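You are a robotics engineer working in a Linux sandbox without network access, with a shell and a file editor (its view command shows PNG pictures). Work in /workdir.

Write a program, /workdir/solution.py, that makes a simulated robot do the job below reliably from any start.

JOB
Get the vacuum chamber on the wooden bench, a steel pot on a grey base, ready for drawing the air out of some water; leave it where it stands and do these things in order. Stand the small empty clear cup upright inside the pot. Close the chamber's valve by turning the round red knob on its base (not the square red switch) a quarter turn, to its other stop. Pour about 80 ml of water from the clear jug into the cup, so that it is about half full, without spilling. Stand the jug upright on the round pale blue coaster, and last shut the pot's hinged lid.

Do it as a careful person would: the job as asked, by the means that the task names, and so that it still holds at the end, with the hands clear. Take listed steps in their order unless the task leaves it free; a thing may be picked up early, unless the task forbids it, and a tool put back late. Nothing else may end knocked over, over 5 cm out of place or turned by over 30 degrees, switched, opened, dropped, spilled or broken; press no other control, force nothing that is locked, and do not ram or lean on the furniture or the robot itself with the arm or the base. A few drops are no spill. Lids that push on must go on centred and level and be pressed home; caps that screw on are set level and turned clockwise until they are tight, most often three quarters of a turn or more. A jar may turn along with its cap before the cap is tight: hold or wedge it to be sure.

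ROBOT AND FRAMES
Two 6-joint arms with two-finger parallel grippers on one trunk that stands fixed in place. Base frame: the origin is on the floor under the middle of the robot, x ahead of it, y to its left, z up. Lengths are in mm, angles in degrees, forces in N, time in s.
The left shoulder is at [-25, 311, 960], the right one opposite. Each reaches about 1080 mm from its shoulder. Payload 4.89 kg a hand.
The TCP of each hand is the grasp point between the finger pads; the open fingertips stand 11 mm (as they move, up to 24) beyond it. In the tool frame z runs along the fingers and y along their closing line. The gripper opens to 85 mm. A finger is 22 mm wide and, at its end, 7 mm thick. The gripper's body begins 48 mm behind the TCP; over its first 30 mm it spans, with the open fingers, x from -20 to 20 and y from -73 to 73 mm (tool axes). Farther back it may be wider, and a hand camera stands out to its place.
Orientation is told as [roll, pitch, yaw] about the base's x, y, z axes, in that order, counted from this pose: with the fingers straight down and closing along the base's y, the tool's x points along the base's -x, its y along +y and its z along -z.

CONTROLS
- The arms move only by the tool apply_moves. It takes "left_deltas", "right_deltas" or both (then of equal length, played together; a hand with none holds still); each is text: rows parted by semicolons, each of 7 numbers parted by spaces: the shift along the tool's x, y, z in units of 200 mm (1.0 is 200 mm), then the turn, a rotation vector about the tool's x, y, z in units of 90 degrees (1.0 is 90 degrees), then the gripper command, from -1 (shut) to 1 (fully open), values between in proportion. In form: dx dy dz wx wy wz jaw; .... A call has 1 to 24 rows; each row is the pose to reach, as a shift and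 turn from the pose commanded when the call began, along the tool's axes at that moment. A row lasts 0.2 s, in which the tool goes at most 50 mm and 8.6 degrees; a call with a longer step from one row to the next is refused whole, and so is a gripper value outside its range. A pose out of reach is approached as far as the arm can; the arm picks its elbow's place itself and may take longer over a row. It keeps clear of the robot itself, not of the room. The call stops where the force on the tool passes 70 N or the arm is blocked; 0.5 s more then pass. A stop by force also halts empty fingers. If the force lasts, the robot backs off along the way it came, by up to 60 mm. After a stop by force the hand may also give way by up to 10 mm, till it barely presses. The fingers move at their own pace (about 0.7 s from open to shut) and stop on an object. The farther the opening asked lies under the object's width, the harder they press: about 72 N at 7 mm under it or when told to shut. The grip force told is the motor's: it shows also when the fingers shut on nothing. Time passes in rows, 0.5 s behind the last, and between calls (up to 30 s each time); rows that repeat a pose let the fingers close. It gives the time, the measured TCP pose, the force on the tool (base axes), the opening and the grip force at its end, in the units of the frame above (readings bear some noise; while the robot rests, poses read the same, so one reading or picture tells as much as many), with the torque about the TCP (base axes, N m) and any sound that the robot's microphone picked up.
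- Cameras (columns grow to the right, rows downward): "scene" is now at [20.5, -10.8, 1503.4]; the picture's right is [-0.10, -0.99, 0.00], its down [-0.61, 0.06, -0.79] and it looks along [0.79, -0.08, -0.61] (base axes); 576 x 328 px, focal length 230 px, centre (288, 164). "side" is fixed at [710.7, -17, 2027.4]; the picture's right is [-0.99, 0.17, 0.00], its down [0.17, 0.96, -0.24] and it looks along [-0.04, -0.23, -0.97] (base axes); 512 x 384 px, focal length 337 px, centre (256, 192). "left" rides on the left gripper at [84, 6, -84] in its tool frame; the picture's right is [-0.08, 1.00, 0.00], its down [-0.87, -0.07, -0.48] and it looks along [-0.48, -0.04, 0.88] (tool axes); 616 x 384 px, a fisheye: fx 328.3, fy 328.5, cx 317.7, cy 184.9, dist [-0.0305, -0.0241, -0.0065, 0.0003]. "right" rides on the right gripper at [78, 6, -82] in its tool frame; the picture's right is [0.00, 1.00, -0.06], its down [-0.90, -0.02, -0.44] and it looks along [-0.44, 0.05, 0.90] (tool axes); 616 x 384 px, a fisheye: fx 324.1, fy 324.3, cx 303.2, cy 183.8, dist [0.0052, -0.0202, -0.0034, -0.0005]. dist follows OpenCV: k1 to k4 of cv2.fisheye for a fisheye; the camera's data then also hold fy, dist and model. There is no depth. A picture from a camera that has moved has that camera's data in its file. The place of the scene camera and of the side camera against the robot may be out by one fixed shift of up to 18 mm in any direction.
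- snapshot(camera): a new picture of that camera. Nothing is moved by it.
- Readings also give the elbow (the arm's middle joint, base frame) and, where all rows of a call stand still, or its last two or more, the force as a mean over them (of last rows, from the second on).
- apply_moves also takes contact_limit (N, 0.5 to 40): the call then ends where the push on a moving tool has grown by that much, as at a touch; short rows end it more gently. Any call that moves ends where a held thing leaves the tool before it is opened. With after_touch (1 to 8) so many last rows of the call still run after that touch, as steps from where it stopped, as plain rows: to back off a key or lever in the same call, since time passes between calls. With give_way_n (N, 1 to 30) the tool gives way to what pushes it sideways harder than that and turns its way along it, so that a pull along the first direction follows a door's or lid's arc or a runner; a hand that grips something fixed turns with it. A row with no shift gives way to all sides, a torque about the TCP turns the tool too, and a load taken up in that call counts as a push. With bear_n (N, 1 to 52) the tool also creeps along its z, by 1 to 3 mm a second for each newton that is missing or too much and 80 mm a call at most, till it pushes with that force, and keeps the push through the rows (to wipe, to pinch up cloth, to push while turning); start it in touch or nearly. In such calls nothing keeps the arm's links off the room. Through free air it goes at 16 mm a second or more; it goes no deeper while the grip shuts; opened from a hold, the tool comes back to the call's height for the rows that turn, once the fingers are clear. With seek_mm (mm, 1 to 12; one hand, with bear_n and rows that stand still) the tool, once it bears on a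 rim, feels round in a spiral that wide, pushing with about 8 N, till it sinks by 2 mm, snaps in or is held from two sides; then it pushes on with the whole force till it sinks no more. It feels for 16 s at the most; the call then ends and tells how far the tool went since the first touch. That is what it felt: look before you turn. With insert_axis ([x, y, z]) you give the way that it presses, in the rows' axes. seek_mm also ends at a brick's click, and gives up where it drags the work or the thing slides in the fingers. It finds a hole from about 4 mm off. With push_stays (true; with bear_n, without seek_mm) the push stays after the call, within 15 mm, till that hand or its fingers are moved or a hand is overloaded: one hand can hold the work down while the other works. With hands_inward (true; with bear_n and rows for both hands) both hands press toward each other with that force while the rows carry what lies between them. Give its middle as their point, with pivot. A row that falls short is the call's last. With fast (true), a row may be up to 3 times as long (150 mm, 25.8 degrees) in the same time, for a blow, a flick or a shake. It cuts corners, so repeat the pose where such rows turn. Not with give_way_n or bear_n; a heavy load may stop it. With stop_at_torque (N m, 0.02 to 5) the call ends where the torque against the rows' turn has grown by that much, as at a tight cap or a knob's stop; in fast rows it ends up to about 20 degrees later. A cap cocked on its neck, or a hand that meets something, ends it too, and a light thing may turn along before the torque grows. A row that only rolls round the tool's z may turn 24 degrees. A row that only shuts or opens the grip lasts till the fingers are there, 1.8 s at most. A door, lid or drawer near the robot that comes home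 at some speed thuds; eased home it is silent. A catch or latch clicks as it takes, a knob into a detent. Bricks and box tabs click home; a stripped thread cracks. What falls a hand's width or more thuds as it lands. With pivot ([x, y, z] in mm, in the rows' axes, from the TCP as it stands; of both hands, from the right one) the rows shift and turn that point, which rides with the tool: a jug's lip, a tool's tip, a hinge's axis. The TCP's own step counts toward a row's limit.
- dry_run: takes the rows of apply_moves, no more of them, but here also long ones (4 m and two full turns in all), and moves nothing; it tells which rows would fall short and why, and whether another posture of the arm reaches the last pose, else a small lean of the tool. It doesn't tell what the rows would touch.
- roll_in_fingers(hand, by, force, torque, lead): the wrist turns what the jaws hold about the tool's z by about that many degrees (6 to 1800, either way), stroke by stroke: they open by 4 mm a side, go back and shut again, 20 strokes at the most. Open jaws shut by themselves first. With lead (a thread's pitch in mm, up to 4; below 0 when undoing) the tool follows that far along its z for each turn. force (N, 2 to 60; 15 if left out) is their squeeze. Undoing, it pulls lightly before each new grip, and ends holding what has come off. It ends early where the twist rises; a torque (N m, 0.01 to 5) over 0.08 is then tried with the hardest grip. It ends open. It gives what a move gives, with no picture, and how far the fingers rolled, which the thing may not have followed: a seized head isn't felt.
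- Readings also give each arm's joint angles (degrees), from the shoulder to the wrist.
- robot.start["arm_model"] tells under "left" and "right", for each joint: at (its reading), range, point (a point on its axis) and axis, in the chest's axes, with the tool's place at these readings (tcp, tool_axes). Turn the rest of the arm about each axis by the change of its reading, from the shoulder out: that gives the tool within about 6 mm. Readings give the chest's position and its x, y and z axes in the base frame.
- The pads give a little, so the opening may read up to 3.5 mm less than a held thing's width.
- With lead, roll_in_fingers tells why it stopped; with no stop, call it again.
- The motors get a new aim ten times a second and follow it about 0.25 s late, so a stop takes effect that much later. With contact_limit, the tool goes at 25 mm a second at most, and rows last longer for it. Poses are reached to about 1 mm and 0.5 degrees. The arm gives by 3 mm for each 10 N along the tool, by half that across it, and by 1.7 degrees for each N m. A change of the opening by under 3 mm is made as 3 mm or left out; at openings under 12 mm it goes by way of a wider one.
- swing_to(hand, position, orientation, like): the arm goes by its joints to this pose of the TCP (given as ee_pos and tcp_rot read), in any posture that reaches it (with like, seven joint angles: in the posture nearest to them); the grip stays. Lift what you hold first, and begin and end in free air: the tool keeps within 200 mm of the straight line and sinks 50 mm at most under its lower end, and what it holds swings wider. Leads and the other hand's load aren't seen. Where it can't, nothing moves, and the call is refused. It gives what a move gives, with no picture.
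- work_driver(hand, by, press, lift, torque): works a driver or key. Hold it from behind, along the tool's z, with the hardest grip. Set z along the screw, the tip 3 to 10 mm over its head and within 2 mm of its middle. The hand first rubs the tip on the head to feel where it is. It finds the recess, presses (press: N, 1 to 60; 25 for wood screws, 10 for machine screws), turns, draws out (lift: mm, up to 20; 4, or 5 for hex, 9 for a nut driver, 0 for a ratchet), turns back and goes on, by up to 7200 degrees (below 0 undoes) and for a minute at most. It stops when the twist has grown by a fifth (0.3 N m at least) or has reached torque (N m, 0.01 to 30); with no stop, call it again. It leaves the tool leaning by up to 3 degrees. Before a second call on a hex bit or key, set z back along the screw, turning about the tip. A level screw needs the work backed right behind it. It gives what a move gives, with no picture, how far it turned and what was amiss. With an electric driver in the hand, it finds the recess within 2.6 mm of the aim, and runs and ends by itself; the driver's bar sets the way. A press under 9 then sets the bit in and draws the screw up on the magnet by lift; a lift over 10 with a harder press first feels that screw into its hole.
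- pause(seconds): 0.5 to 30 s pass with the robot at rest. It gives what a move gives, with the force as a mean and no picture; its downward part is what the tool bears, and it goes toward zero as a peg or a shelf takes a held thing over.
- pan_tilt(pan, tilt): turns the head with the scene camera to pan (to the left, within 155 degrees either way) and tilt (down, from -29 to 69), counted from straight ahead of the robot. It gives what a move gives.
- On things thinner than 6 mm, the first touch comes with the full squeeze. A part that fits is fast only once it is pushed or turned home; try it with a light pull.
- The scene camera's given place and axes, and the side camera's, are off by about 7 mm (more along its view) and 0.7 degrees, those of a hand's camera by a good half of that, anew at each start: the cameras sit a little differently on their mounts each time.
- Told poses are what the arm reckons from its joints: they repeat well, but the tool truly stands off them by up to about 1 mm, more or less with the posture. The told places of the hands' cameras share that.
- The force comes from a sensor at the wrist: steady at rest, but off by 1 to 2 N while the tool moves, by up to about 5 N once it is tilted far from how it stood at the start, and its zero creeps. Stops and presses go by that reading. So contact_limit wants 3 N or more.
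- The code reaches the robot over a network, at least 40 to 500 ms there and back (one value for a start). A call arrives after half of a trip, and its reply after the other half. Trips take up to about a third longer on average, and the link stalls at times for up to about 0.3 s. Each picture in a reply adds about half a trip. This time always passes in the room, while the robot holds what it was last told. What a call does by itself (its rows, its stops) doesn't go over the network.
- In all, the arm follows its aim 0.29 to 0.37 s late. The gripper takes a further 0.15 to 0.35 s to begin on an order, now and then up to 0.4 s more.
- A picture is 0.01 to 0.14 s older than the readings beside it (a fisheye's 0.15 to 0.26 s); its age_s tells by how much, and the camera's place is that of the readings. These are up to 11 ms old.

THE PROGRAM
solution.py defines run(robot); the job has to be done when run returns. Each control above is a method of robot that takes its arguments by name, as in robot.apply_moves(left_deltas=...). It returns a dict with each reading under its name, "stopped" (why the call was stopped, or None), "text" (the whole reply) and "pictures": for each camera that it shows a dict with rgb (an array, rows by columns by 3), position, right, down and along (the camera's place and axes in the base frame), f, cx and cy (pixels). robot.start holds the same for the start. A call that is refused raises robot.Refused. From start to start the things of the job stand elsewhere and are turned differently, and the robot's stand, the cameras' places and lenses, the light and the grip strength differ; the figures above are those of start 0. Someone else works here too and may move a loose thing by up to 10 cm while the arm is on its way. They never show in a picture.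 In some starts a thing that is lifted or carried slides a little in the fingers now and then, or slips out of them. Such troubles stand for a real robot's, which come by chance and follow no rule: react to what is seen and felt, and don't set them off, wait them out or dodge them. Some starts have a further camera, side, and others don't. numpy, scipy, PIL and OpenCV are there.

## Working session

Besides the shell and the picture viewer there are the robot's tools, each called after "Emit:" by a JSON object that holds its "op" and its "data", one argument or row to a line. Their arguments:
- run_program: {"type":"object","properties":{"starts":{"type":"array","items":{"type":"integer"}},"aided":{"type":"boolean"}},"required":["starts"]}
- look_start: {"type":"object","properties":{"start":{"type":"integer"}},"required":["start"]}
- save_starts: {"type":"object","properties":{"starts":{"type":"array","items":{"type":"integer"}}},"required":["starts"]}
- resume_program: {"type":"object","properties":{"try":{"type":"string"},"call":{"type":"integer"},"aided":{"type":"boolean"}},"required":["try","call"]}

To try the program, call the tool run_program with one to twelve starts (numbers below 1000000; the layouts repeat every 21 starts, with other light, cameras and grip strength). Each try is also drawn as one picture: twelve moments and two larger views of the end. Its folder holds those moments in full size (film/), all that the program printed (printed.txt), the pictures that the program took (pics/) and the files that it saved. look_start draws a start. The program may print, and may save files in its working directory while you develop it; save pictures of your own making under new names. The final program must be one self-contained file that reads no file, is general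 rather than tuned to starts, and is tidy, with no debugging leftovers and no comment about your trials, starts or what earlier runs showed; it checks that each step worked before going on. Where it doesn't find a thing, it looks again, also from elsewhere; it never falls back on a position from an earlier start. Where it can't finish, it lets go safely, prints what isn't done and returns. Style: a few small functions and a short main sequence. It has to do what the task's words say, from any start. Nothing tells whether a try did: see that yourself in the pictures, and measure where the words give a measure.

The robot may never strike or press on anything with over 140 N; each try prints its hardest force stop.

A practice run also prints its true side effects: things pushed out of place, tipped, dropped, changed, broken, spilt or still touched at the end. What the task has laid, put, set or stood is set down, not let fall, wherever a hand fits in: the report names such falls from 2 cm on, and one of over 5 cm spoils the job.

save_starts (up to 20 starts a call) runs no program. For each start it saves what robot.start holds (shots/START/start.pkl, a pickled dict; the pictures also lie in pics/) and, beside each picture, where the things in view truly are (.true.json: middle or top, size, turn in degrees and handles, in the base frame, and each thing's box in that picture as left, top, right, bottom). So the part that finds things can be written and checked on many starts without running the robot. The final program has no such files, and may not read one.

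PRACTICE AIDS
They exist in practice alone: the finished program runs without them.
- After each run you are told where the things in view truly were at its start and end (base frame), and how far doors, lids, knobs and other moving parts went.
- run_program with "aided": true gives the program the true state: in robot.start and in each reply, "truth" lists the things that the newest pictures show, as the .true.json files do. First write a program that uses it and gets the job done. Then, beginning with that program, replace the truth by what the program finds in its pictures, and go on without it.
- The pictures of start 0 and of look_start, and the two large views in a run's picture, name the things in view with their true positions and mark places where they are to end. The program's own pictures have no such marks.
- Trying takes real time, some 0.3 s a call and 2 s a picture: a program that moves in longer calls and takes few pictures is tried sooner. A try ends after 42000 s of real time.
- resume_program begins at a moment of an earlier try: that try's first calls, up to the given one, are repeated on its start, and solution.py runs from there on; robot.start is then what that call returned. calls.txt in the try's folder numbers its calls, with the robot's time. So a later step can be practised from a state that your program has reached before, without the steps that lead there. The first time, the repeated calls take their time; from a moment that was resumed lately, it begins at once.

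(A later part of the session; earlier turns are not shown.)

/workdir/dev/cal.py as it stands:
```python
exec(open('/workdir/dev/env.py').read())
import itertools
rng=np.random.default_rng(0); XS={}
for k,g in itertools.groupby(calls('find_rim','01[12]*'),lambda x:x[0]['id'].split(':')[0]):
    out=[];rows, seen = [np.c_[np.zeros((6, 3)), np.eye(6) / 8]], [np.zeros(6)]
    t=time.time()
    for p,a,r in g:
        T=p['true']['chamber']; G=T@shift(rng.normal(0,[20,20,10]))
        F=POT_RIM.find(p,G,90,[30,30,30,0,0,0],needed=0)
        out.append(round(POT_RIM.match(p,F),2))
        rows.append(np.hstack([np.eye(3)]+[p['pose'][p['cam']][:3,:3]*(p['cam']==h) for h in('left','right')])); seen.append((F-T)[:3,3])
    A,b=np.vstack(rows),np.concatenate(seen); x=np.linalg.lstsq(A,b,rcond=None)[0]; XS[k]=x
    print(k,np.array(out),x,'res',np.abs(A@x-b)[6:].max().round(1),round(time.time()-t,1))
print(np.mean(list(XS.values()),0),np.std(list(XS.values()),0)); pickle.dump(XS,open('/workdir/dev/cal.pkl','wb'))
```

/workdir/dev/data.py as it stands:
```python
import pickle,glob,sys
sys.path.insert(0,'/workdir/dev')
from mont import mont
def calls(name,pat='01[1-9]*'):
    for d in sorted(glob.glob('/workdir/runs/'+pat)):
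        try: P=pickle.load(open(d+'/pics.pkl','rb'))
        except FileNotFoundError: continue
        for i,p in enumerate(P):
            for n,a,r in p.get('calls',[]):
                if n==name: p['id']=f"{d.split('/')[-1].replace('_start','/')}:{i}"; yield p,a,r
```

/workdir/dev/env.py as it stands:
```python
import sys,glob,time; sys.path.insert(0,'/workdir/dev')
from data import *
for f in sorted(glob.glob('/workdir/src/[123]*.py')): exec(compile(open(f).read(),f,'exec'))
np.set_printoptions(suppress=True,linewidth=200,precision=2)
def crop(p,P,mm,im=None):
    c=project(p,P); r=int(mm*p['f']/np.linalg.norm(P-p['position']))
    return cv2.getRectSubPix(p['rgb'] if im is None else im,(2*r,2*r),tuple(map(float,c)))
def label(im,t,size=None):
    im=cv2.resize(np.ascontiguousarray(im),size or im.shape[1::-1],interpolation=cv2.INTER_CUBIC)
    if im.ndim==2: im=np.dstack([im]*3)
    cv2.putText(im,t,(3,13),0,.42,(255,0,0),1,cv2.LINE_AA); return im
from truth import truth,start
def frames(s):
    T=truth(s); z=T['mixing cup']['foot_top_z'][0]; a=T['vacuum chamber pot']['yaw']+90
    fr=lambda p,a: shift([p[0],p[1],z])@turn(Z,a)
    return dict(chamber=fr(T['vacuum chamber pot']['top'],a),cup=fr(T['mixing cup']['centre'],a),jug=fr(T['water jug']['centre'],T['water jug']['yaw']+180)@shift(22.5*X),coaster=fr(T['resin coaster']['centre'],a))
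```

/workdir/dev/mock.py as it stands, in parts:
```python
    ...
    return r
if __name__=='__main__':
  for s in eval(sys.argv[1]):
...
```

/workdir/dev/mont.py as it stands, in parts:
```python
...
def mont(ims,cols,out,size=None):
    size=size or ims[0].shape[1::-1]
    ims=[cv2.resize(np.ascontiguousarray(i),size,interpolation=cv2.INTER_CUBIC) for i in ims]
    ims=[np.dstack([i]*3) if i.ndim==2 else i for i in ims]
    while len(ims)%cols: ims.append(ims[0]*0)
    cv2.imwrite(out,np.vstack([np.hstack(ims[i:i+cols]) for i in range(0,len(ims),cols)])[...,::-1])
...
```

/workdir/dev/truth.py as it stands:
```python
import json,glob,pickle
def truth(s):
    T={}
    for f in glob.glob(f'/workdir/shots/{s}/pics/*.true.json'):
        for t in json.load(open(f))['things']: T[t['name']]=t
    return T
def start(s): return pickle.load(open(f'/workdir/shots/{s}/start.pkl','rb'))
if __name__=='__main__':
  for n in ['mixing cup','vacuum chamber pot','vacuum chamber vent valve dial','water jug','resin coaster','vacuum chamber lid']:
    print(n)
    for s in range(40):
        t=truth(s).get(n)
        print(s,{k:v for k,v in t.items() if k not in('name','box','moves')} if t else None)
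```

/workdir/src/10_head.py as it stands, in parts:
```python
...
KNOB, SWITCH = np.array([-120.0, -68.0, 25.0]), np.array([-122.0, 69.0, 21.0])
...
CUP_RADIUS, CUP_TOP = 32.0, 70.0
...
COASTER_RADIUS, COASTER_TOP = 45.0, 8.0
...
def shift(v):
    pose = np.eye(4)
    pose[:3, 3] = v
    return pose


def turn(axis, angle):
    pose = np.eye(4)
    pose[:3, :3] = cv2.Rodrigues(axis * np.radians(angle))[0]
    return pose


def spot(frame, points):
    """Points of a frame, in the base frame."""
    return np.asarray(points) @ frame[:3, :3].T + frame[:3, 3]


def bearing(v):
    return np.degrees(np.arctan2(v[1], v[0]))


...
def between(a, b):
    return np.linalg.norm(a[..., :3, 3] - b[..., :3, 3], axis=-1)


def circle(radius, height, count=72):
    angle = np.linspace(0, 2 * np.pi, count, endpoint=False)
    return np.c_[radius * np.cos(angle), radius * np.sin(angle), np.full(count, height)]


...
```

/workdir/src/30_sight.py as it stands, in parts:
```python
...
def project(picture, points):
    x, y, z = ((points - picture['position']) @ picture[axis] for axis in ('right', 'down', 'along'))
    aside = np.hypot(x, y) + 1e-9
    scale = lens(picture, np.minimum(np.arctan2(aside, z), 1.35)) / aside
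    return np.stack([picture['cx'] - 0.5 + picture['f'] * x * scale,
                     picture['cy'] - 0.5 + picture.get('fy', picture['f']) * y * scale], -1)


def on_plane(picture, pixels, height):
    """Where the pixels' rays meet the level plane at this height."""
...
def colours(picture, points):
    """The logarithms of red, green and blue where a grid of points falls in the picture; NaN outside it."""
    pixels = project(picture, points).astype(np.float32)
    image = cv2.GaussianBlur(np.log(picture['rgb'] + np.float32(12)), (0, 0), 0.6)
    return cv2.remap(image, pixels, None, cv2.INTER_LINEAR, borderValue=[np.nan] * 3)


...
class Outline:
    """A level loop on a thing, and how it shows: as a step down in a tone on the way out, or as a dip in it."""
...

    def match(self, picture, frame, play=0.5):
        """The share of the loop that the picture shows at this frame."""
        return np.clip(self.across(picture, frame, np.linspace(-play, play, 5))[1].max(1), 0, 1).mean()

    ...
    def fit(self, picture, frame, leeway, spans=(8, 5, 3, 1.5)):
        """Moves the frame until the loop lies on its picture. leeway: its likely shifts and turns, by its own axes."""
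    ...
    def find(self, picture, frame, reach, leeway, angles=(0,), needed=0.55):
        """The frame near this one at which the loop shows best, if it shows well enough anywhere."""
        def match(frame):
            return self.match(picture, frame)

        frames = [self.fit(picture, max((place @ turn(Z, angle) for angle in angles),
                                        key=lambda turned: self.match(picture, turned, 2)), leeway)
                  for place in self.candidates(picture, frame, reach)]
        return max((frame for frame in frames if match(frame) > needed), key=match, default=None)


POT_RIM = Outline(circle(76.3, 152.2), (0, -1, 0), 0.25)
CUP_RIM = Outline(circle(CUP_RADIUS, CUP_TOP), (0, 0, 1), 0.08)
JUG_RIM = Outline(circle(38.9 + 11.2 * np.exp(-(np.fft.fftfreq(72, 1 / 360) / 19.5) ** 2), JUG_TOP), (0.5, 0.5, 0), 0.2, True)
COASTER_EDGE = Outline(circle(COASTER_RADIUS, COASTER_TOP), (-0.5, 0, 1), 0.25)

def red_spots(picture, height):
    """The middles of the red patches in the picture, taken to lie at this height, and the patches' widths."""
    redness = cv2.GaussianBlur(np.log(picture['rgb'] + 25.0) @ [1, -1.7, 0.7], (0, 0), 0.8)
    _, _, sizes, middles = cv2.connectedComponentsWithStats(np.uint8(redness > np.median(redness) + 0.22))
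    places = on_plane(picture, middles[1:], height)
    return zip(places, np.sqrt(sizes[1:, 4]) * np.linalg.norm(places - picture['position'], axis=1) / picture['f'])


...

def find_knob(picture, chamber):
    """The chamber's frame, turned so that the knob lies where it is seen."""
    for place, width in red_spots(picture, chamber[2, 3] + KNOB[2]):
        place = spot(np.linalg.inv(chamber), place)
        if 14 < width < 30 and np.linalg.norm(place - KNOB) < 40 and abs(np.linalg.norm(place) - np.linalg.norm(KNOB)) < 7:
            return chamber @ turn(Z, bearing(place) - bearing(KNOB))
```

```bash
cd /workdir && python3 - <<'E'
s=open('src/30_sight.py').read()
s=s[:s.index('def find_knob')]+'''def find_knob(picture, chamber):
    """The chamber's frame, turned so that the knob lies where it is seen."""
    patch = KNOB + 4.3 * X
    for place, width in red_spots(picture, chamber[2, 3] + KNOB[2]):
        turned = chamber @ turn(Z, bearing(spot(np.linalg.inv(chamber), place)) - bearing(patch))
        if 14 < width < 30 and np.linalg.norm(spot(turned, patch) - place) < 7 and turned[:, 0] @ chamber[:, 0] > 0.97:
            return turned
    return None


def find_rim(picture, chamber):
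    for height in (0, 12, -12, 25, -25):
        if (frame := POT_RIM.find(picture, chamber @ shift(height * Z), 90, [30, 30, 30, 0, 0, 0], needed=0.8)) is not None:
            return frame
    return None


def find_cup(picture, frame, reach):
    return CUP_RIM.find(picture, frame, reach, [20, 20, 0, 0, 0, 0])


def find_jug(picture, frame, reach):
    return JUG_RIM.find(picture, frame, reach, [20, 20, 0, 0, 0, 20], range(0, 360, 10))


def find_coaster(picture, frame, reach):
    return COASTER_EDGE.find(picture, frame, reach, [20, 20, 0, 0, 0, 0])
'''
open('src/30_sight.py','w').write(s)
s=open('dev/cal.py').read().replace("POT_RIM.find(p,G,90,[30,30,30,0,0,0],needed=0)","find_rim(p,G)").replace("    print(k,","    if len(sys.argv)>1: print(k,"); open('dev/cal.py','w').write(s)
E
python3 dev/cal.py
cat > dev/ev.py <<'E'
exec(open('/workdir/dev/env.py').read())
src=open('/workdir/src/30_sight.py').read().replace("        return max((frame for frame in frames if match","        SC[:]=sorted([(match(f),f) for f in frames],key=lambda x:-x[0])\n        return max((frame for frame in frames if match")
SC=[];exec(src)
XS=pickle.load(open('/workdir/dev/cal.pkl','rb'))
def fixed(p):
    k=p['id'].split(':')[0]
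    if k in XS: x=XS[k]; p['position']=p['position']-p['pose'][p['cam']][:3,:3]@(x[3:6] if p['cam']=='left' else x[6:])
    return p
if __name__=='__main__':
  n=sys.argv[1]; O=dict(cup=CUP_RIM,jug=JUG_RIM,coaster=COASTER_EDGE)[n]; R=[]
  for p,a,r in calls('find_'+n,'01[12]*'):
    fixed(p); T=p['true'][n]; G=a[0].copy(); G[2,3]=T[2,3]; t=time.time()
    F=globals()['find_'+n](p,G,a[1]); t=time.time()-t
    good=[x for x in SC if between(x[1],T)<10]; bad=[x[0] for x in SC if between(x[1],T)>=10]+[0]
    if not good: print(p['id'],a[1],'MISS',np.array(bad),project(p,spot(T,O.points[0]*Z)).round()); continue
    m,F=good[0]; F3=O.fit(p,F,[20,20,20,0,0,20*(n=='jug')],(2,1.5))
    row=np.r_[a[1],m,max(bad),(F-T)[:2,3],(bearing(F[:,0])-bearing(T[:,0])+180)%360-180,(F3-T)[2,3],spot(np.linalg.inv(T),F[:3,3])[0],t]; R.append(row)
    if m<.8 or max(bad)>.45 or between(F,T)>2.5 or (n=='jug' and abs(row[5])>2): print(p['id'],row)
  R=np.array(R)
  for k in np.unique(R[:,0]): r=R[R[:,0]==k]; print(len(r),'mean',r.mean(0),'sd',r.std(0))
E
python3 dev/ev.py cup; python3 dev/ev.py coaster
```

```text
[-0.05  0.16 -2.73  0.98  0.63 -0.23  0.62 -0.54  1.38] [0.44 0.55 0.66 3.94 2.88 5.04 2.76 2.61 3.72]
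011/0:11 [250.     0.62   0.81   0.43   0.81   0.    17.69   0.42   0.17]
011/0:12 [130.     0.63   0.52   0.45  -0.33   0.     7.72   0.46   0.19]
011/0:13 [130.     1.     0.52  -1.88   1.13   0.     6.1   -1.9    0.18]
011/0:14 [40.    0.8   0.66  1.48  1.47  0.    8.22  1.45  0.17]
011/14:11 [250.     0.88   0.74   0.32  -0.6    0.    14.65   0.3    0.17]
011/14:12 [130.     0.76   0.36   1.73  -0.06   0.     6.95   1.73   0.18]
011/14:13 [130.     0.64   0.65   1.28  -0.41   0.     7.1    1.26   0.17]
011/14:14 [40.    0.67  0.57 -3.5  -8.66  0.    3.94 -3.8   0.14]
011/4:11 [250.     0.74   0.67   1.79   1.36   0.    10.5    1.72   0.17]
011/4:12 [130.     0.9    0.49   0.85  -1.     0.     4.34   0.91   0.15]
011/4:13 [130.     0.78   0.61   0.77  -1.08   0.     5.05   0.82   0.15]
011/4:14 [40.    0.76  0.58 -0.14  1.07  0.    6.52 -0.2   0.18]
012/22:11 250 MISS [0.76 0.75 0.69 0.69 0.  ] [359. -14.]
012/22:12 [130.     1.     0.49  -0.71   0.14   0.     6.23  -0.71   0.18]
012/22:13 [130.     0.94   0.56  -0.64   0.28   0.     5.87  -0.63   0.16]
012/22:14 [250.     0.88   0.6    0.94   2.41   0.    12.02   1.02   0.16]
012/22:15 [130.     0.73   0.64  -0.18  -1.12   0.     6.05  -0.22   0.15]
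012/22:16 [130.     0.83   0.61  -1.19   0.8    0.     6.18  -1.16   0.13]
012/22:17 [40.    1.    0.49  0.7   1.03  0.    6.12  0.74  0.17]
012/23:11 [250.     0.85   0.77  -2.07  -1.85   0.    15.78  -2.13   0.19]
012/23:12 [130.     0.88   0.6   -0.97  -1.08   0.     6.83  -1.01   0.16]
012/23:13 [130.     0.87   0.58  -0.5    0.69   0.     6.13  -0.48   0.16]
012/24:11 [250.     0.69   0.76   0.38   0.17   0.    11.72   0.39   0.18]
012/24:12 [130.     0.71   0.59   1.35   0.34   0.     7.02   1.36   0.17]
012/24:13 [130.     0.66   0.54   2.12  -1.89   0.     7.25   2.05   0.15]
012/24:14 [40.    0.62  0.6   1.97  1.07  0.    9.78  2.    0.15]
012/26:11 [250.     0.69   0.64   0.01  -1.01   0.    12.83   0.09   0.16]
012/26:12 [130.     0.72   0.55   1.32  -0.77   0.     5.44   1.39   0.14]
012/26:13 [130.     0.99   0.47  -0.95   0.25   0.     6.07  -0.97   0.18]
012/26:14 [40.    0.75  0.57 -0.07 -1.22  0.    6.88  0.04  0.16]
012/27:11 250 MISS [0.78 0.77 0.76 0.76 0.  ] [402. 157.]
012/27:12 [130.     0.64   0.45  -0.24  -0.83   0.     7.36  -0.8    0.18]
012/27:13 [130.     0.83   0.46  -1.47  -0.52   0.     5.47  -1.32   0.16]
012/27:14 40 MISS [0.61 0.59 0.58 0.52 0.  ] [349. 187.]
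012/28:11 [250.     0.67   0.76   0.55   0.43   0.    16.     0.57   0.18]
012/28:12 130 MISS [0.59 0.56 0.5  0.48 0.  ] [325. 201.]
012/28:13 [130.     0.64   0.73   0.37   0.71   0.     6.17   0.4    0.17]
012/28:14 [40.    1.    0.54 -0.81  1.7   0.    5.68 -0.72  0.08]
012/29:11 [250.     0.76   0.72   0.87  -0.34   0.    14.87   0.83   0.17]
012/29:12 [130.     0.69   0.52   1.09  -1.65   0.     7.64   0.91   0.14]
012/29:13 [130.     0.74   0.52  -0.52   0.66   0.     7.22  -0.45   0.18]
012/29:14 [40.    0.86  0.58 -1.14  1.03  0.    6.89 -1.03  0.17]
012/31:11 [250.     0.94   0.76  -1.72   3.55   0.    14.58  -1.59   0.21]
012/31:12 [130.     0.64   0.53   0.76  -0.26   0.     7.68   0.76   0.15]
012/31:13 [130.     0.74   0.68  -1.18  -0.84   0.     7.26  -1.21   0.19]
012/31:14 [40.    0.69  0.59  0.67 -0.5   0.    8.78  0.65  0.12]
012/32:11 [250.     0.81   0.77   0.73   1.19   0.    11.2    1.33   0.16]
012/32:13 [130.     0.95   0.59  -1.77   0.8    0.     2.17  -0.85   0.13]
012/32:14 [40.    0.96  0.55  1.69 -0.1   0.    3.68  1.23  0.15]
012/33:11 [250.     0.62   0.75   1.33   1.42   0.    13.55   1.94   0.16]
012/33:12 [130.     0.98   0.48  -1.8    1.35   0.     6.25  -0.39   0.17]
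012/33:13 [130.     0.78   0.75   0.44  -0.95   0.     3.94  -0.33   0.13]
012/33:14 [40.    0.74  0.61  0.76  0.29  0.    6.83  0.75  0.18]
12 mean [40.    0.82  0.53  0.09 -0.18  0.    6.69  0.05  0.15] sd [0.   0.13 0.16 1.44 2.68 0.   1.69 1.46 0.03]
27 mean [130.     0.8    0.55  -0.04  -0.23   0.     6.14  -0.01   0.16] sd [0.   0.12 0.09 1.14 0.85 0.   1.28 1.04 0.02]
12 mean [250.     0.76   0.73   0.3    0.63   0.    13.78   0.41   0.17] sd [0.   0.1  0.06 1.08 1.44 0.   2.09 1.16 0.01]
011/14:9 [250.     0.9    0.46  -0.14  -1.48   0.     4.46  -0.19   0.14]
012/22:9 [250.     0.74   0.35  -0.1   -1.79   0.     2.26  -0.17   0.16]
012/23:9 [250.     0.79   0.35  -0.99  -0.15   0.     1.6   -0.99   0.13]
012/24:9 [250.     0.98   0.4    1.67  -3.27   0.     2.97   1.56   0.14]
012/28:9 [250.     0.7    0.33  -0.45  -2.77   0.     2.86  -0.59   0.13]
012/29:9 [250.     1.     0.46  -0.13  -0.26   0.     4.35  -0.16   0.13]
13 mean [130.     0.97   0.25   0.36  -0.14   0.     1.76   0.35   0.13] sd [0.   0.04 0.07 1.01 0.37 0.   0.86 1.03 0.03]
13 mean [250.     0.89   0.39  -0.27  -1.06   0.     2.95  -0.38   0.14] sd [0.   0.1  0.04 0.82 0.98 0.   1.01 0.79 0.01]
```

```bash
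cd /workdir && python3 dev/ev.py jug
```

```text
011/0:7 [250.     0.97   0.33  -1.96   3.24  -0.96  -0.92  -2.59   0.3 ]
011/0:8 [130.     1.     0.2   -2.7    1.69  -0.84   0.81  -2.99   0.29]
011/0:17 [130.     1.     0.2   -3.6    1.08  -0.31   0.26  -3.75   0.3 ]
011/0:18 [130.     0.81   0.17  -3.85   1.49  -0.69   0.71  -4.07   0.32]
011/0:20 [250.     0.93   0.18  -3.32   1.66  -0.14  -0.21  -3.35   0.31]
011/0:21 [130.     0.98   0.25  -3.28   1.42  -0.88  -0.48  -3.3    0.33]
011/14:7 [250.     1.     0.16   1.1    3.09  -1.3    0.54  -3.03   0.3 ]
011/14:8 [130.     0.86   0.19   0.16   3.64   0.6    1.59  -3.62   0.32]
011/14:16 [250.     0.9    0.15   0.11   2.84   0.8    1.65  -2.83   0.33]
011/14:17 [130.     0.86   0.17   0.31   3.66   0.51   1.56  -3.63   0.33]
011/14:18 [130.     0.97   0.24   0.17   4.53   0.11   1.71  -4.51   0.31]
011/14:20 [250.     0.75   0.18   1.65   2.15  -0.77   1.17  -2.67   0.34]
011/14:21 [130.     0.72   0.16   2.36   2.46 -12.66   1.21  -3.28   0.32]
011/4:7 [250.     0.93   0.27  -2.12  -2.19   0.08  -1.48  -3.01   0.32]
011/4:8 [130.     1.     0.17  -2.9   -1.7   -0.05  -0.27  -3.34   0.29]
011/4:16 [250.     0.94   0.27  -2.11  -1.74   0.41  -0.86  -2.73   0.3 ]
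011/4:17 [130.     1.     0.17  -2.56  -1.58  -0.39  -0.52  -3.     0.29]
011/4:18 [130.     0.97   0.27  -3.28  -1.56  -0.35   1.16  -3.55   0.3 ]
011/4:20 [250.     0.92   0.3    1.2    4.51  -3.    -4.27  -4.55   0.31]
011/4:21 [130.     1.     0.13   1.1    3.44  -0.08  -0.81  -3.48   0.31]
012/22:7 [250.     0.58   0.31  -2.97   0.96  -0.25  -1.57  -2.93   0.32]
012/22:8 [130.     1.     0.19  -3.12  -0.18  -0.97  -0.26  -3.12   0.28]
012/22:19 [250.     1.     0.39  -2.84  -0.12  -0.63  -0.98  -2.84   0.3 ]
012/22:20 [130.     1.     0.2   -3.02   0.03  -1.13  -0.71  -3.02   0.28]
012/22:21 [130.     0.78   0.21  -3.53   0.39  -0.03   0.2   -3.52   0.3 ]
012/22:23 [250.     0.97   0.37  -3.05   0.15  -1.23   1.13  -3.01   0.3 ]
012/23:7 [250.     1.     0.3   -2.67   1.39  -0.89  -0.01  -2.97   0.31]
012/23:8 [130.     1.     0.17  -2.48   1.32  -0.6    0.06  -2.78   0.28]
012/23:16 [250.     0.99   0.34  -2.77   1.48  -1.55  -0.54  -3.11   0.31]
012/23:17 [130.     1.     0.15  -2.45   1.66  -0.59   0.12  -2.96   0.28]
012/23:18 [130.     0.87   0.19  -3.58   1.58  -0.99   2.02  -3.82   0.3 ]
012/23:21 [130.     1.     0.21  -0.28   3.07  -0.36   0.28  -3.07   0.3 ]
012/24:7 [250.     0.95   0.34   2.69  -3.52   0.    -1.18  -3.73   0.36]
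012/24:8 [130.     1.     0.2    3.41  -0.28   0.65   1.18  -3.31   0.29]
012/24:17 [130.     1.     0.31   4.28  -0.81  -0.1    0.97  -4.3    0.32]
012/24:18 [130.     1.     0.34   4.05  -1.05  -0.09   1.23  -4.17   0.29]
012/24:21 [130.     1.     0.2    2.74   4.05  -0.4    0.83  -4.85   0.29]
012/26:7 [250.     0.76   0.19  -1.57   1.96   0.62   3.24  -2.5    0.32]
012/26:8 [130.     1.     0.2   -1.68   3.13  -0.67   0.42  -3.54   0.28]
012/26:16 [250.     0.98   0.27  -0.65   3.05  -0.7   -0.46  -2.91   0.3 ]
012/26:17 [130.     1.     0.15  -1.46   3.17  -0.45   0.33  -3.46   0.28]
012/26:18 [130.     0.88   0.15  -0.83   3.2    0.79   1.78  -3.13   0.31]
012/26:20 [250.     0.99   0.36  -1.53  -3.37  -1.52  -0.56  -3.65   0.32]
012/26:21 [130.     1.     0.16  -1.82  -2.83  -1.3    0.43  -3.36   0.29]
012/27:7 [250.     0.98   0.31  -2.64   2.04  -1.23  -2.11  -3.23   0.32]
012/27:8 [130.     1.     0.17  -2.5    2.67  -1.38  -0.64  -3.64   0.29]
012/27:16 [250.     1.     0.33  -2.04   2.81  -0.29  -1.88  -3.47   0.31]
012/27:17 [130.     1.     0.16  -2.38   2.76  -1.8   -1.06  -3.64   0.3 ]
012/27:18 [130.     1.     0.17  -3.28   2.81  -0.52  -0.26  -4.23   0.3 ]
012/27:20 [250.     0.99   0.32  -1.01   2.82  -2.5   -3.13  -2.99   0.33]
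012/27:21 [130.     1.     0.34  -1.4    2.45   0.06  -0.95  -2.8    0.3 ]
012/28:8 [130.     1.     0.18  -0.72   3.24  -0.13   0.54  -3.29   0.32]
012/28:16 [250.     1.     0.29   0.56   2.75  -0.08  -1.09  -2.69   0.33]
012/28:17 [130.     1.     0.16   0.19   2.83  -0.27   0.48  -2.8    0.32]
012/28:18 [130.     0.81   0.21  -0.19   5.27  -2.13   1.41  -5.26   0.32]
012/28:21 [130.     1.     0.3    1.49   2.68   0.3    0.36  -2.93   0.29]
012/29:7 [250.     0.99   0.17   1.96   1.94  -0.25  -1.75  -2.16   0.33]
012/29:8 [130.     1.     0.19   0.98   3.59  -0.74   0.46  -3.68   0.31]
012/29:16 [250.     0.98   0.34   2.25   3.22  -0.69  -1.37  -3.47   0.32]
012/29:17 [130.     1.     0.17   1.26   4.37  -0.45   0.4   -4.49   0.31]
012/29:18 [130.     1.     0.27   1.22   4.35  -0.48   1.01  -4.46   0.29]
012/29:20 [250.     0.82   0.25   1.2    3.96  -0.94  -0.92  -4.13   0.32]
012/29:21 [130.     0.93   0.16   2.33   2.    -1.01   0.65  -2.68   0.28]
012/29:22 [130.     1.     0.23   1.58   3.29  -0.47   0.53  -3.63   0.28]
012/29:23 [250.     0.85   0.22   0.49   3.08  -1.53  -1.07  -2.94   0.3 ]
012/29:24 [130.     0.94   0.19   0.18   3.89  -1.17   0.48  -3.8    0.29]
012/31:7 [250.     0.97   0.37   1.01  -3.17   0.21   0.24  -3.3    0.31]
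012/31:8 [130.     1.     0.28   0.56  -2.67  -0.38   0.13  -2.73   0.28]
012/31:16 [250.     0.98   0.34   2.3   -2.84   0.56   0.73  -3.22   0.33]
012/31:17 [130.     0.99   0.26   0.37  -2.84  -0.05   0.16  -2.86   0.27]
012/31:18 [130.     1.     0.16   0.5   -3.31  -0.65   1.8   -3.34   0.3 ]
012/31:20 [250.     0.98   0.35   0.99   3.6    0.52  -1.35  -3.73   0.31]
012/31:21 [130.     0.99   0.14   1.77   2.99  -0.29   0.69  -3.29   0.29]
012/32:16 [250.     0.94   0.24   0.82   0.18   2.23  -4.1   -0.72   0.31]
012/32:17 [130.     0.96   0.25   1.53   2.84   1.    -1.24  -3.08   0.28]
012/32:18 [130.     1.     0.2    1.34   3.13  -1.06  -0.98  -3.14   0.31]
012/32:19 [130.     0.84   0.3    1.25  -3.26   0.36   0.38  -3.3    0.34]
012/32:20 [130.     0.97   0.16  -0.69  -3.58   0.99   0.27  -3.55   0.29]
012/32:21 [250.     0.99   0.24  -1.26  -4.61  -1.58  -3.24  -4.59   0.29]
012/32:22 [130.     0.95   0.25  -0.37  -2.62  -1.49  -1.07  -2.61   0.27]
012/32:23 [130.     0.97   0.14  -0.64  -3.56   0.47   0.45  -3.55   0.28]
012/32:24 [250.     0.98   0.24  -0.43  -5.17  -0.53  -2.25  -5.16   0.29]
012/32:26 [130.     0.97   0.15  -1.29  -3.99   0.36   0.22  -3.97   0.27]
012/32:27 [250.     0.99   0.24  -0.82  -3.61  -0.29  -2.17  -3.59   0.29]
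012/32:28 [130.     0.97   0.17  -0.12  -2.94  -1.76  -1.28  -2.93   0.29]
012/32:29 [130.     0.97   0.16   0.31  -3.36   0.7    0.29  -3.36   0.28]
012/33:7 [250.     1.     0.23  -3.78   3.6   -0.34   1.2   -5.22   0.3 ]
012/33:8 [130.     1.     0.25  -1.64   2.49  -0.6    0.2   -2.92   0.29]
012/33:16 [250.     1.     0.31  -2.84   2.11  -0.12  -0.61  -3.5    0.3 ]
012/33:17 [130.     1.     0.19  -1.83   2.84  -1.65  -0.55  -3.3    0.27]
012/33:18 [130.     0.99   0.15  -2.87   3.33  -0.76   1.41  -4.39   0.3 ]
012/33:20 [250.     0.96   0.27  -1.95   1.7   -1.03   0.47  -2.57   0.31]
012/33:21 [130.     1.     0.27  -2.56   2.71  -0.27  -0.14  -3.73   0.29]
012/33:22 [130.     0.93   0.2   -2.72   2.71  -0.25   1.04  -3.83   0.28]
012/33:23 [250.     0.98   0.33  -2.18   3.81  -0.81  -0.25  -4.27   0.3 ]
012/33:24 [130.     1.     0.25  -2.26   2.24  -0.38   0.03  -3.18   0.28]
63 mean [130.     0.97   0.2   -0.63   1.19  -0.64   0.29  -3.43   0.29] sd [0.   0.06 0.05 2.05 2.57 1.68 0.84 0.6  0.02]
43 mean [250.     0.95   0.28  -0.66   0.98  -0.49  -0.65  -3.     0.31] sd [0.   0.08 0.06 1.79 2.52 0.92 1.51 1.   0.01]
```

```bash
cd /workdir && sed -i 's/circle(76.3, 152.2)/circle(76.3, 149.6)/' src/30_sight.py && sed -i 's/22\.5 *\* *X/19.2*X/' dev/env.py dev/log.py dev/mock.py && python3 - <<'E'
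s=open('dev/data.py').read()
s=s.replace("        for i,p in enumerate(P):\n","        for i,p in enumerate(P):\n            if d.split('/')[-1]<'013' and 'jug' in p['true']: p['true']['jug'][:3,3]-=3.3*p['true']['jug'][:3,0]\n")
open('dev/data.py','w').write(s)
E
python3 dev/cal.py; python3 - <<'E'
__name__='x'
exec(open('dev/ev.py').read())
print(truth(0)['water jug'])
off=np.arange(-6,6.1,1); print(32+off)
for reach in (250,130,40):
  R=[];N=[]
  for p,a,r in calls('find_cup'):
    if a[1]!=reach: continue
    fixed(p); T=p['true']['cup']
    F=Outline(circle(33,70),(0,0,1),.08).fit(p,T,[20,20,0,0,0,0],(3,1.5))
    c=colours(p,spot(F,np.stack([circle(32+o,70,144) for o in off])))
    c=c-c[-3:].mean(0); R.append(np.nanmedian(c,1)); N.append(np.nanmedian(np.abs(c[-1]-c[-4]),0)*1.5)
  print(np.nanmedian(R,0).T, '\nmin',np.nanmin(np.array(R)[:,5:7].max(1),0),'noise',np.nanmedian(N,0),np.nanmax(N,0))
E
```

```text
[-0.06  0.15 -0.11  0.98  0.63 -0.2   0.61 -0.54  1.41] [0.43 0.56 0.65 3.93 2.88 4.99 2.76 2.61 3.72]
{'name': 'water jug', 'centre': [756.0, 139.0, 886.0], 'size': [140.0, 95.0, 168.0], 'yaw': 168.0, 'tilt': 0, 'foot_top_z': [802.0, 970.0], 'handles': [[693.0, 152.0, 908.0]], 'box': [368, 216, 423, 299]}
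[26. 27. 28. 29. 30. 31. 32. 33. 34. 35. 36. 37. 38.]
[[-0.    0.   -0.    0.    0.01  0.02  0.02  0.01 -0.   -0.01 -0.    0.    0.  ]
 [ 0.07  0.07  0.07  0.07  0.09  0.1   0.08  0.06  0.02  0.   -0.    0.    0.  ]
 [ 0.21  0.21  0.21  0.22  0.24  0.23  0.21  0.13  0.07  0.02  0.   -0.   -0.  ]] 
min [-0.01  0.04  0.11] noise [0.02 0.02 0.04] [0.03 0.05 0.13]
[[ 0.01  0.02  0.02  0.02  0.02  0.04  0.05  0.02 -0.   -0.   -0.    0.    0.  ]
 [ 0.09  0.09  0.09  0.1   0.11  0.13  0.14  0.08  0.01 -0.   -0.    0.    0.  ]
 [ 0.24  0.24  0.24  0.25  0.27  0.31  0.29  0.18  0.04  0.   -0.    0.    0.  ]] 
min [-0.02  0.01  0.11] noise [0.02 0.03 0.03] [0.05 0.05 0.06]
[[ 0.22  0.21  0.22  0.23  0.23  0.25  0.26  0.15  0.03  0.02  0.01  0.   -0.01]
 [ 0.24  0.23  0.25  0.25  0.25  0.3   0.28  0.17  0.04  0.02  0.01  0.   -0.01]
 [ 0.27  0.28  0.29  0.29  0.31  0.33  0.3   0.18  0.05  0.02  0.01  0.   -0.01]] 
min [0.15 0.16 0.18] noise [0.04 0.04 0.05] [0.06 0.06 0.07]
```

```bash
cd /workdir && python3 - <<'E'
s=open('src/30_sight.py').read()
s=s.replace("Outline(circle(CUP_RADIUS, CUP_TOP), (0, 0, 1), 0.08)","Outline(circle(33.2, CUP_TOP), (-0.2, 0, 1), 0.12)")
s=s.replace("circle(COASTER_RADIUS, COASTER_TOP)","circle(45.4, COASTER_TOP)")
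s=s.replace("play=0.5","play=0.3").replace("[1].max(1), 0, 1).mean()","[1].max(1), -0.5, 1).mean()")
open('src/30_sight.py','w').write(s)
E
python3 dev/ev.py cup; python3 dev/ev.py coaster
```

```text
011/0:11 [250.     0.9    0.68  -0.25   2.26   0.     5.    -0.29   0.15]
011/0:14 [40.    0.9   0.48  0.36  0.63  0.    9.55  0.35  0.15]
011/14:11 [250.     0.86   0.57   0.94   0.41   0.     2.46   0.95   0.16]
011/14:14 [40.    0.71  0.45 -0.84 -0.36  0.    1.09 -0.85  0.1 ]
011/4:11 [250.     0.87   0.49   0.95   1.9    0.    -1.92   0.85   0.15]
012/22:11 250 MISS [0.55 0.55 0.55 0.49 0.  ] [359. -14.]
012/22:15 [130.     0.91   0.46  -1.34  -0.96   0.    -1.56  -1.38   0.12]
012/22:16 [130.     0.96   0.48  -0.65  -0.32   0.    -0.49  -0.66   0.12]
012/23:11 [250.     0.94   0.63  -1.26  -0.8    0.     3.63  -1.28   0.13]
012/23:12 [130.     1.     0.52   0.15  -0.83   0.    -0.85   0.12   0.12]
012/24:11 [250.     0.7    0.54   1.16   1.22   0.     1.85   1.21   0.14]
012/24:14 [40.    0.87  0.49  0.68  0.29  0.    1.67  0.69  0.12]
012/26:11 [250.     0.94   0.59  -1.01  -0.24   0.     0.68  -0.99   0.13]
012/26:14 [40.    0.94  0.49 -0.43 -0.18  0.   -0.77 -0.41  0.11]
012/27:11 250 MISS [0.66 0.64 0.63 0.62 0.  ] [402. 157.]
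012/27:14 [40.    0.85  0.47 -0.37 -1.63  0.   -0.2  -1.51  0.12]
012/28:11 [250.     0.86   0.55  -0.85   1.37   0.     3.15  -0.77   0.14]
012/28:13 [130.     0.92   0.58  -0.78   1.09   0.    -0.46  -0.72   0.12]
012/29:11 [250.     1.     0.54  -0.37  -0.14   0.     2.62  -0.38   0.13]
012/29:14 [40.    0.97  0.47 -0.94 -0.12  0.   -0.69 -0.95  0.13]
012/31:11 [250.     0.96   0.64  -1.86   2.13   0.     2.24  -1.78   0.17]
012/32:11 [250.     0.94   0.65  -0.29   1.12   0.    -0.34   0.5    0.12]
012/32:13 [130.     0.84   0.5   -0.89   1.2    0.    -1.51   0.09   0.12]
012/33:11 [250.     0.86   0.62  -0.16   1.11   0.     1.98   0.64   0.12]
012/33:13 [130.     0.82   0.5    0.49   0.24   0.     0.06   0.52   0.12]
012/33:14 [40.    1.    0.47 -0.1   0.94  0.   -0.55  0.57  0.14]
13 mean [40.    0.91  0.43 -0.22  0.13  0.    0.02 -0.25  0.11] sd [0.   0.09 0.07 0.8  0.67 0.   3.11 0.92 0.03]
28 mean [130.     0.94   0.38  -0.2   -0.02   0.    -0.61  -0.19   0.12] sd [0.   0.05 0.1  0.68 0.79 0.   0.94 0.77 0.01]
12 mean [250.     0.9    0.58  -0.26   1.02   0.     1.77  -0.12   0.14] sd [0.   0.08 0.07 0.89 0.97 0.   1.83 0.92 0.01]
011/0:9 [250.     0.77   0.37   0.46  -0.39   0.    -0.62   0.46   0.14]
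012/22:9 [250.     0.67   0.32  -0.45  -1.88   0.    -0.88  -0.52   0.14]
012/23:9 [250.     0.77   0.3   -0.96  -0.41   0.    -0.86  -0.98   0.14]
012/24:9 [250.     0.98   0.36   1.61  -3.17   0.     0.11   1.49   0.14]
012/28:9 [250.     0.67   0.29  -0.73  -2.95   0.    -0.19  -0.88   0.12]
13 mean [130.     0.97   0.2    0.4   -0.22   0.    -0.03   0.38   0.12] sd [0.   0.04 0.09 1.   0.45 0.   0.85 1.04 0.01]
13 mean [250.     0.88   0.36  -0.36  -1.19   0.     0.09  -0.49   0.14] sd [0.   0.12 0.05 0.86 0.93 0.   1.   0.82 0.01]
```

```bash
cd /workdir && sleep 3; python3 dev/ev.py jug
```

```text
011/0:7 [250.     0.97   0.23   1.24   2.56  -0.92  -0.79   0.68   0.3 ]
011/0:18 [130.     0.73   0.11  -0.62   0.8   -0.62   0.66  -0.78   0.31]
011/14:17 [130.     0.8    0.09   0.46   0.35   0.54   1.55  -0.33   0.3 ]
011/14:20 [250.     0.69   0.16   0.11  -0.78  -0.74   1.13   0.64   0.33]
011/14:21 [130.     0.63   0.09   0.83  -0.46 -13.11   1.1    0.02   0.31]
011/4:20 [250.     0.89   0.23   1.06   1.19  -2.98  -4.24  -1.23   0.3 ]
012/22:7 [250.     0.58   0.26   0.31   1.09  -0.22  -1.36   0.35   0.28]
012/22:21 [130.     0.68   0.09  -0.25   0.5    0.01   0.24  -0.24   0.3 ]
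012/23:18 [130.     0.78   0.1   -0.92  -0.37  -1.18   2.06  -0.53   0.28]
012/24:16 [250.     0.98   0.22  -2.52   1.15   0.6   -0.12   2.77   0.29]
012/26:7 [250.     0.73   0.13   0.24  -0.79   0.67   3.16   0.79   0.3 ]
012/26:18 [130.     0.76   0.07   1.     0.48   0.89   1.87   0.15   0.3 ]
012/27:20 [250.     0.99   0.23   0.23  -0.19  -2.16  -3.07   0.26   0.32]
012/28:18 [130.     0.69   0.1    0.07   2.03  -2.25   1.39  -2.01   0.31]
012/29:20 [250.     0.75   0.11   0.07   0.78  -1.02  -0.84  -0.76   0.3 ]
012/32:16 [250.     0.9    0.22  -1.54  -2.12   2.23  -3.99   2.58   0.32]
63 mean [130.     0.95   0.12   0.1    0.27  -0.55   0.33  -0.14   0.28] sd [0.   0.09 0.04 0.67 0.56 1.76 0.82 0.61 0.01]
43 mean [250.     0.94   0.22   0.11  -0.25  -0.47  -0.62   0.29   0.3 ] sd [0.   0.09 0.06 0.93 1.04 0.89 1.47 0.99 0.01]
```

```bash
cd /workdir && cat > dev/fp.py <<'E'
__name__='x'
exec(open('/workdir/dev/ev.py').read())
n=sys.argv[1]; O=dict(cup=CUP_RIM,jug=JUG_RIM,coaster=COASTER_EDGE)[n]; B=[]
for src_ in sys.argv[2:]:
  for p,a,r in calls('find_'+src_,'01[12]*'):
    fixed(p); T=p['true'][n]; z=p['true']['chamber'][2,3]
    G=shift(on_plane(p,np.array([308,192.]),z+O.points[0,2])-O.points[0,2]*Z)
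    globals()['find_'+n](p,G,250)
    for m,F in SC:
        if np.linalg.norm(project(p,spot(F,O.points[0]*Z))-project(p,spot(T,O.points[0]*Z)))>15: B.append((m,F,p))
B.sort(key=lambda x:-x[0]); ims=[]
for m,F,p in B[:24]:
    im=p['rgb'].copy()
    for q in project(p,spot(F,O.points[::4])): cv2.circle(im,tuple(np.rint(q).astype(int).tolist()),0,(0,255,0),-1)
    ims.append(label(crop(p,spot(F,O.points[0]*Z),60,im),f"{m:.2f} {spot(np.linalg.inv(p['true']['chamber']),F[:3,3])[:2].round()}",(170,170)))
mont(ims,8,'/workdir/dev/a.png')
E
python3 dev/fp.py cup cup coaster rim
```

```text
(no output)
```

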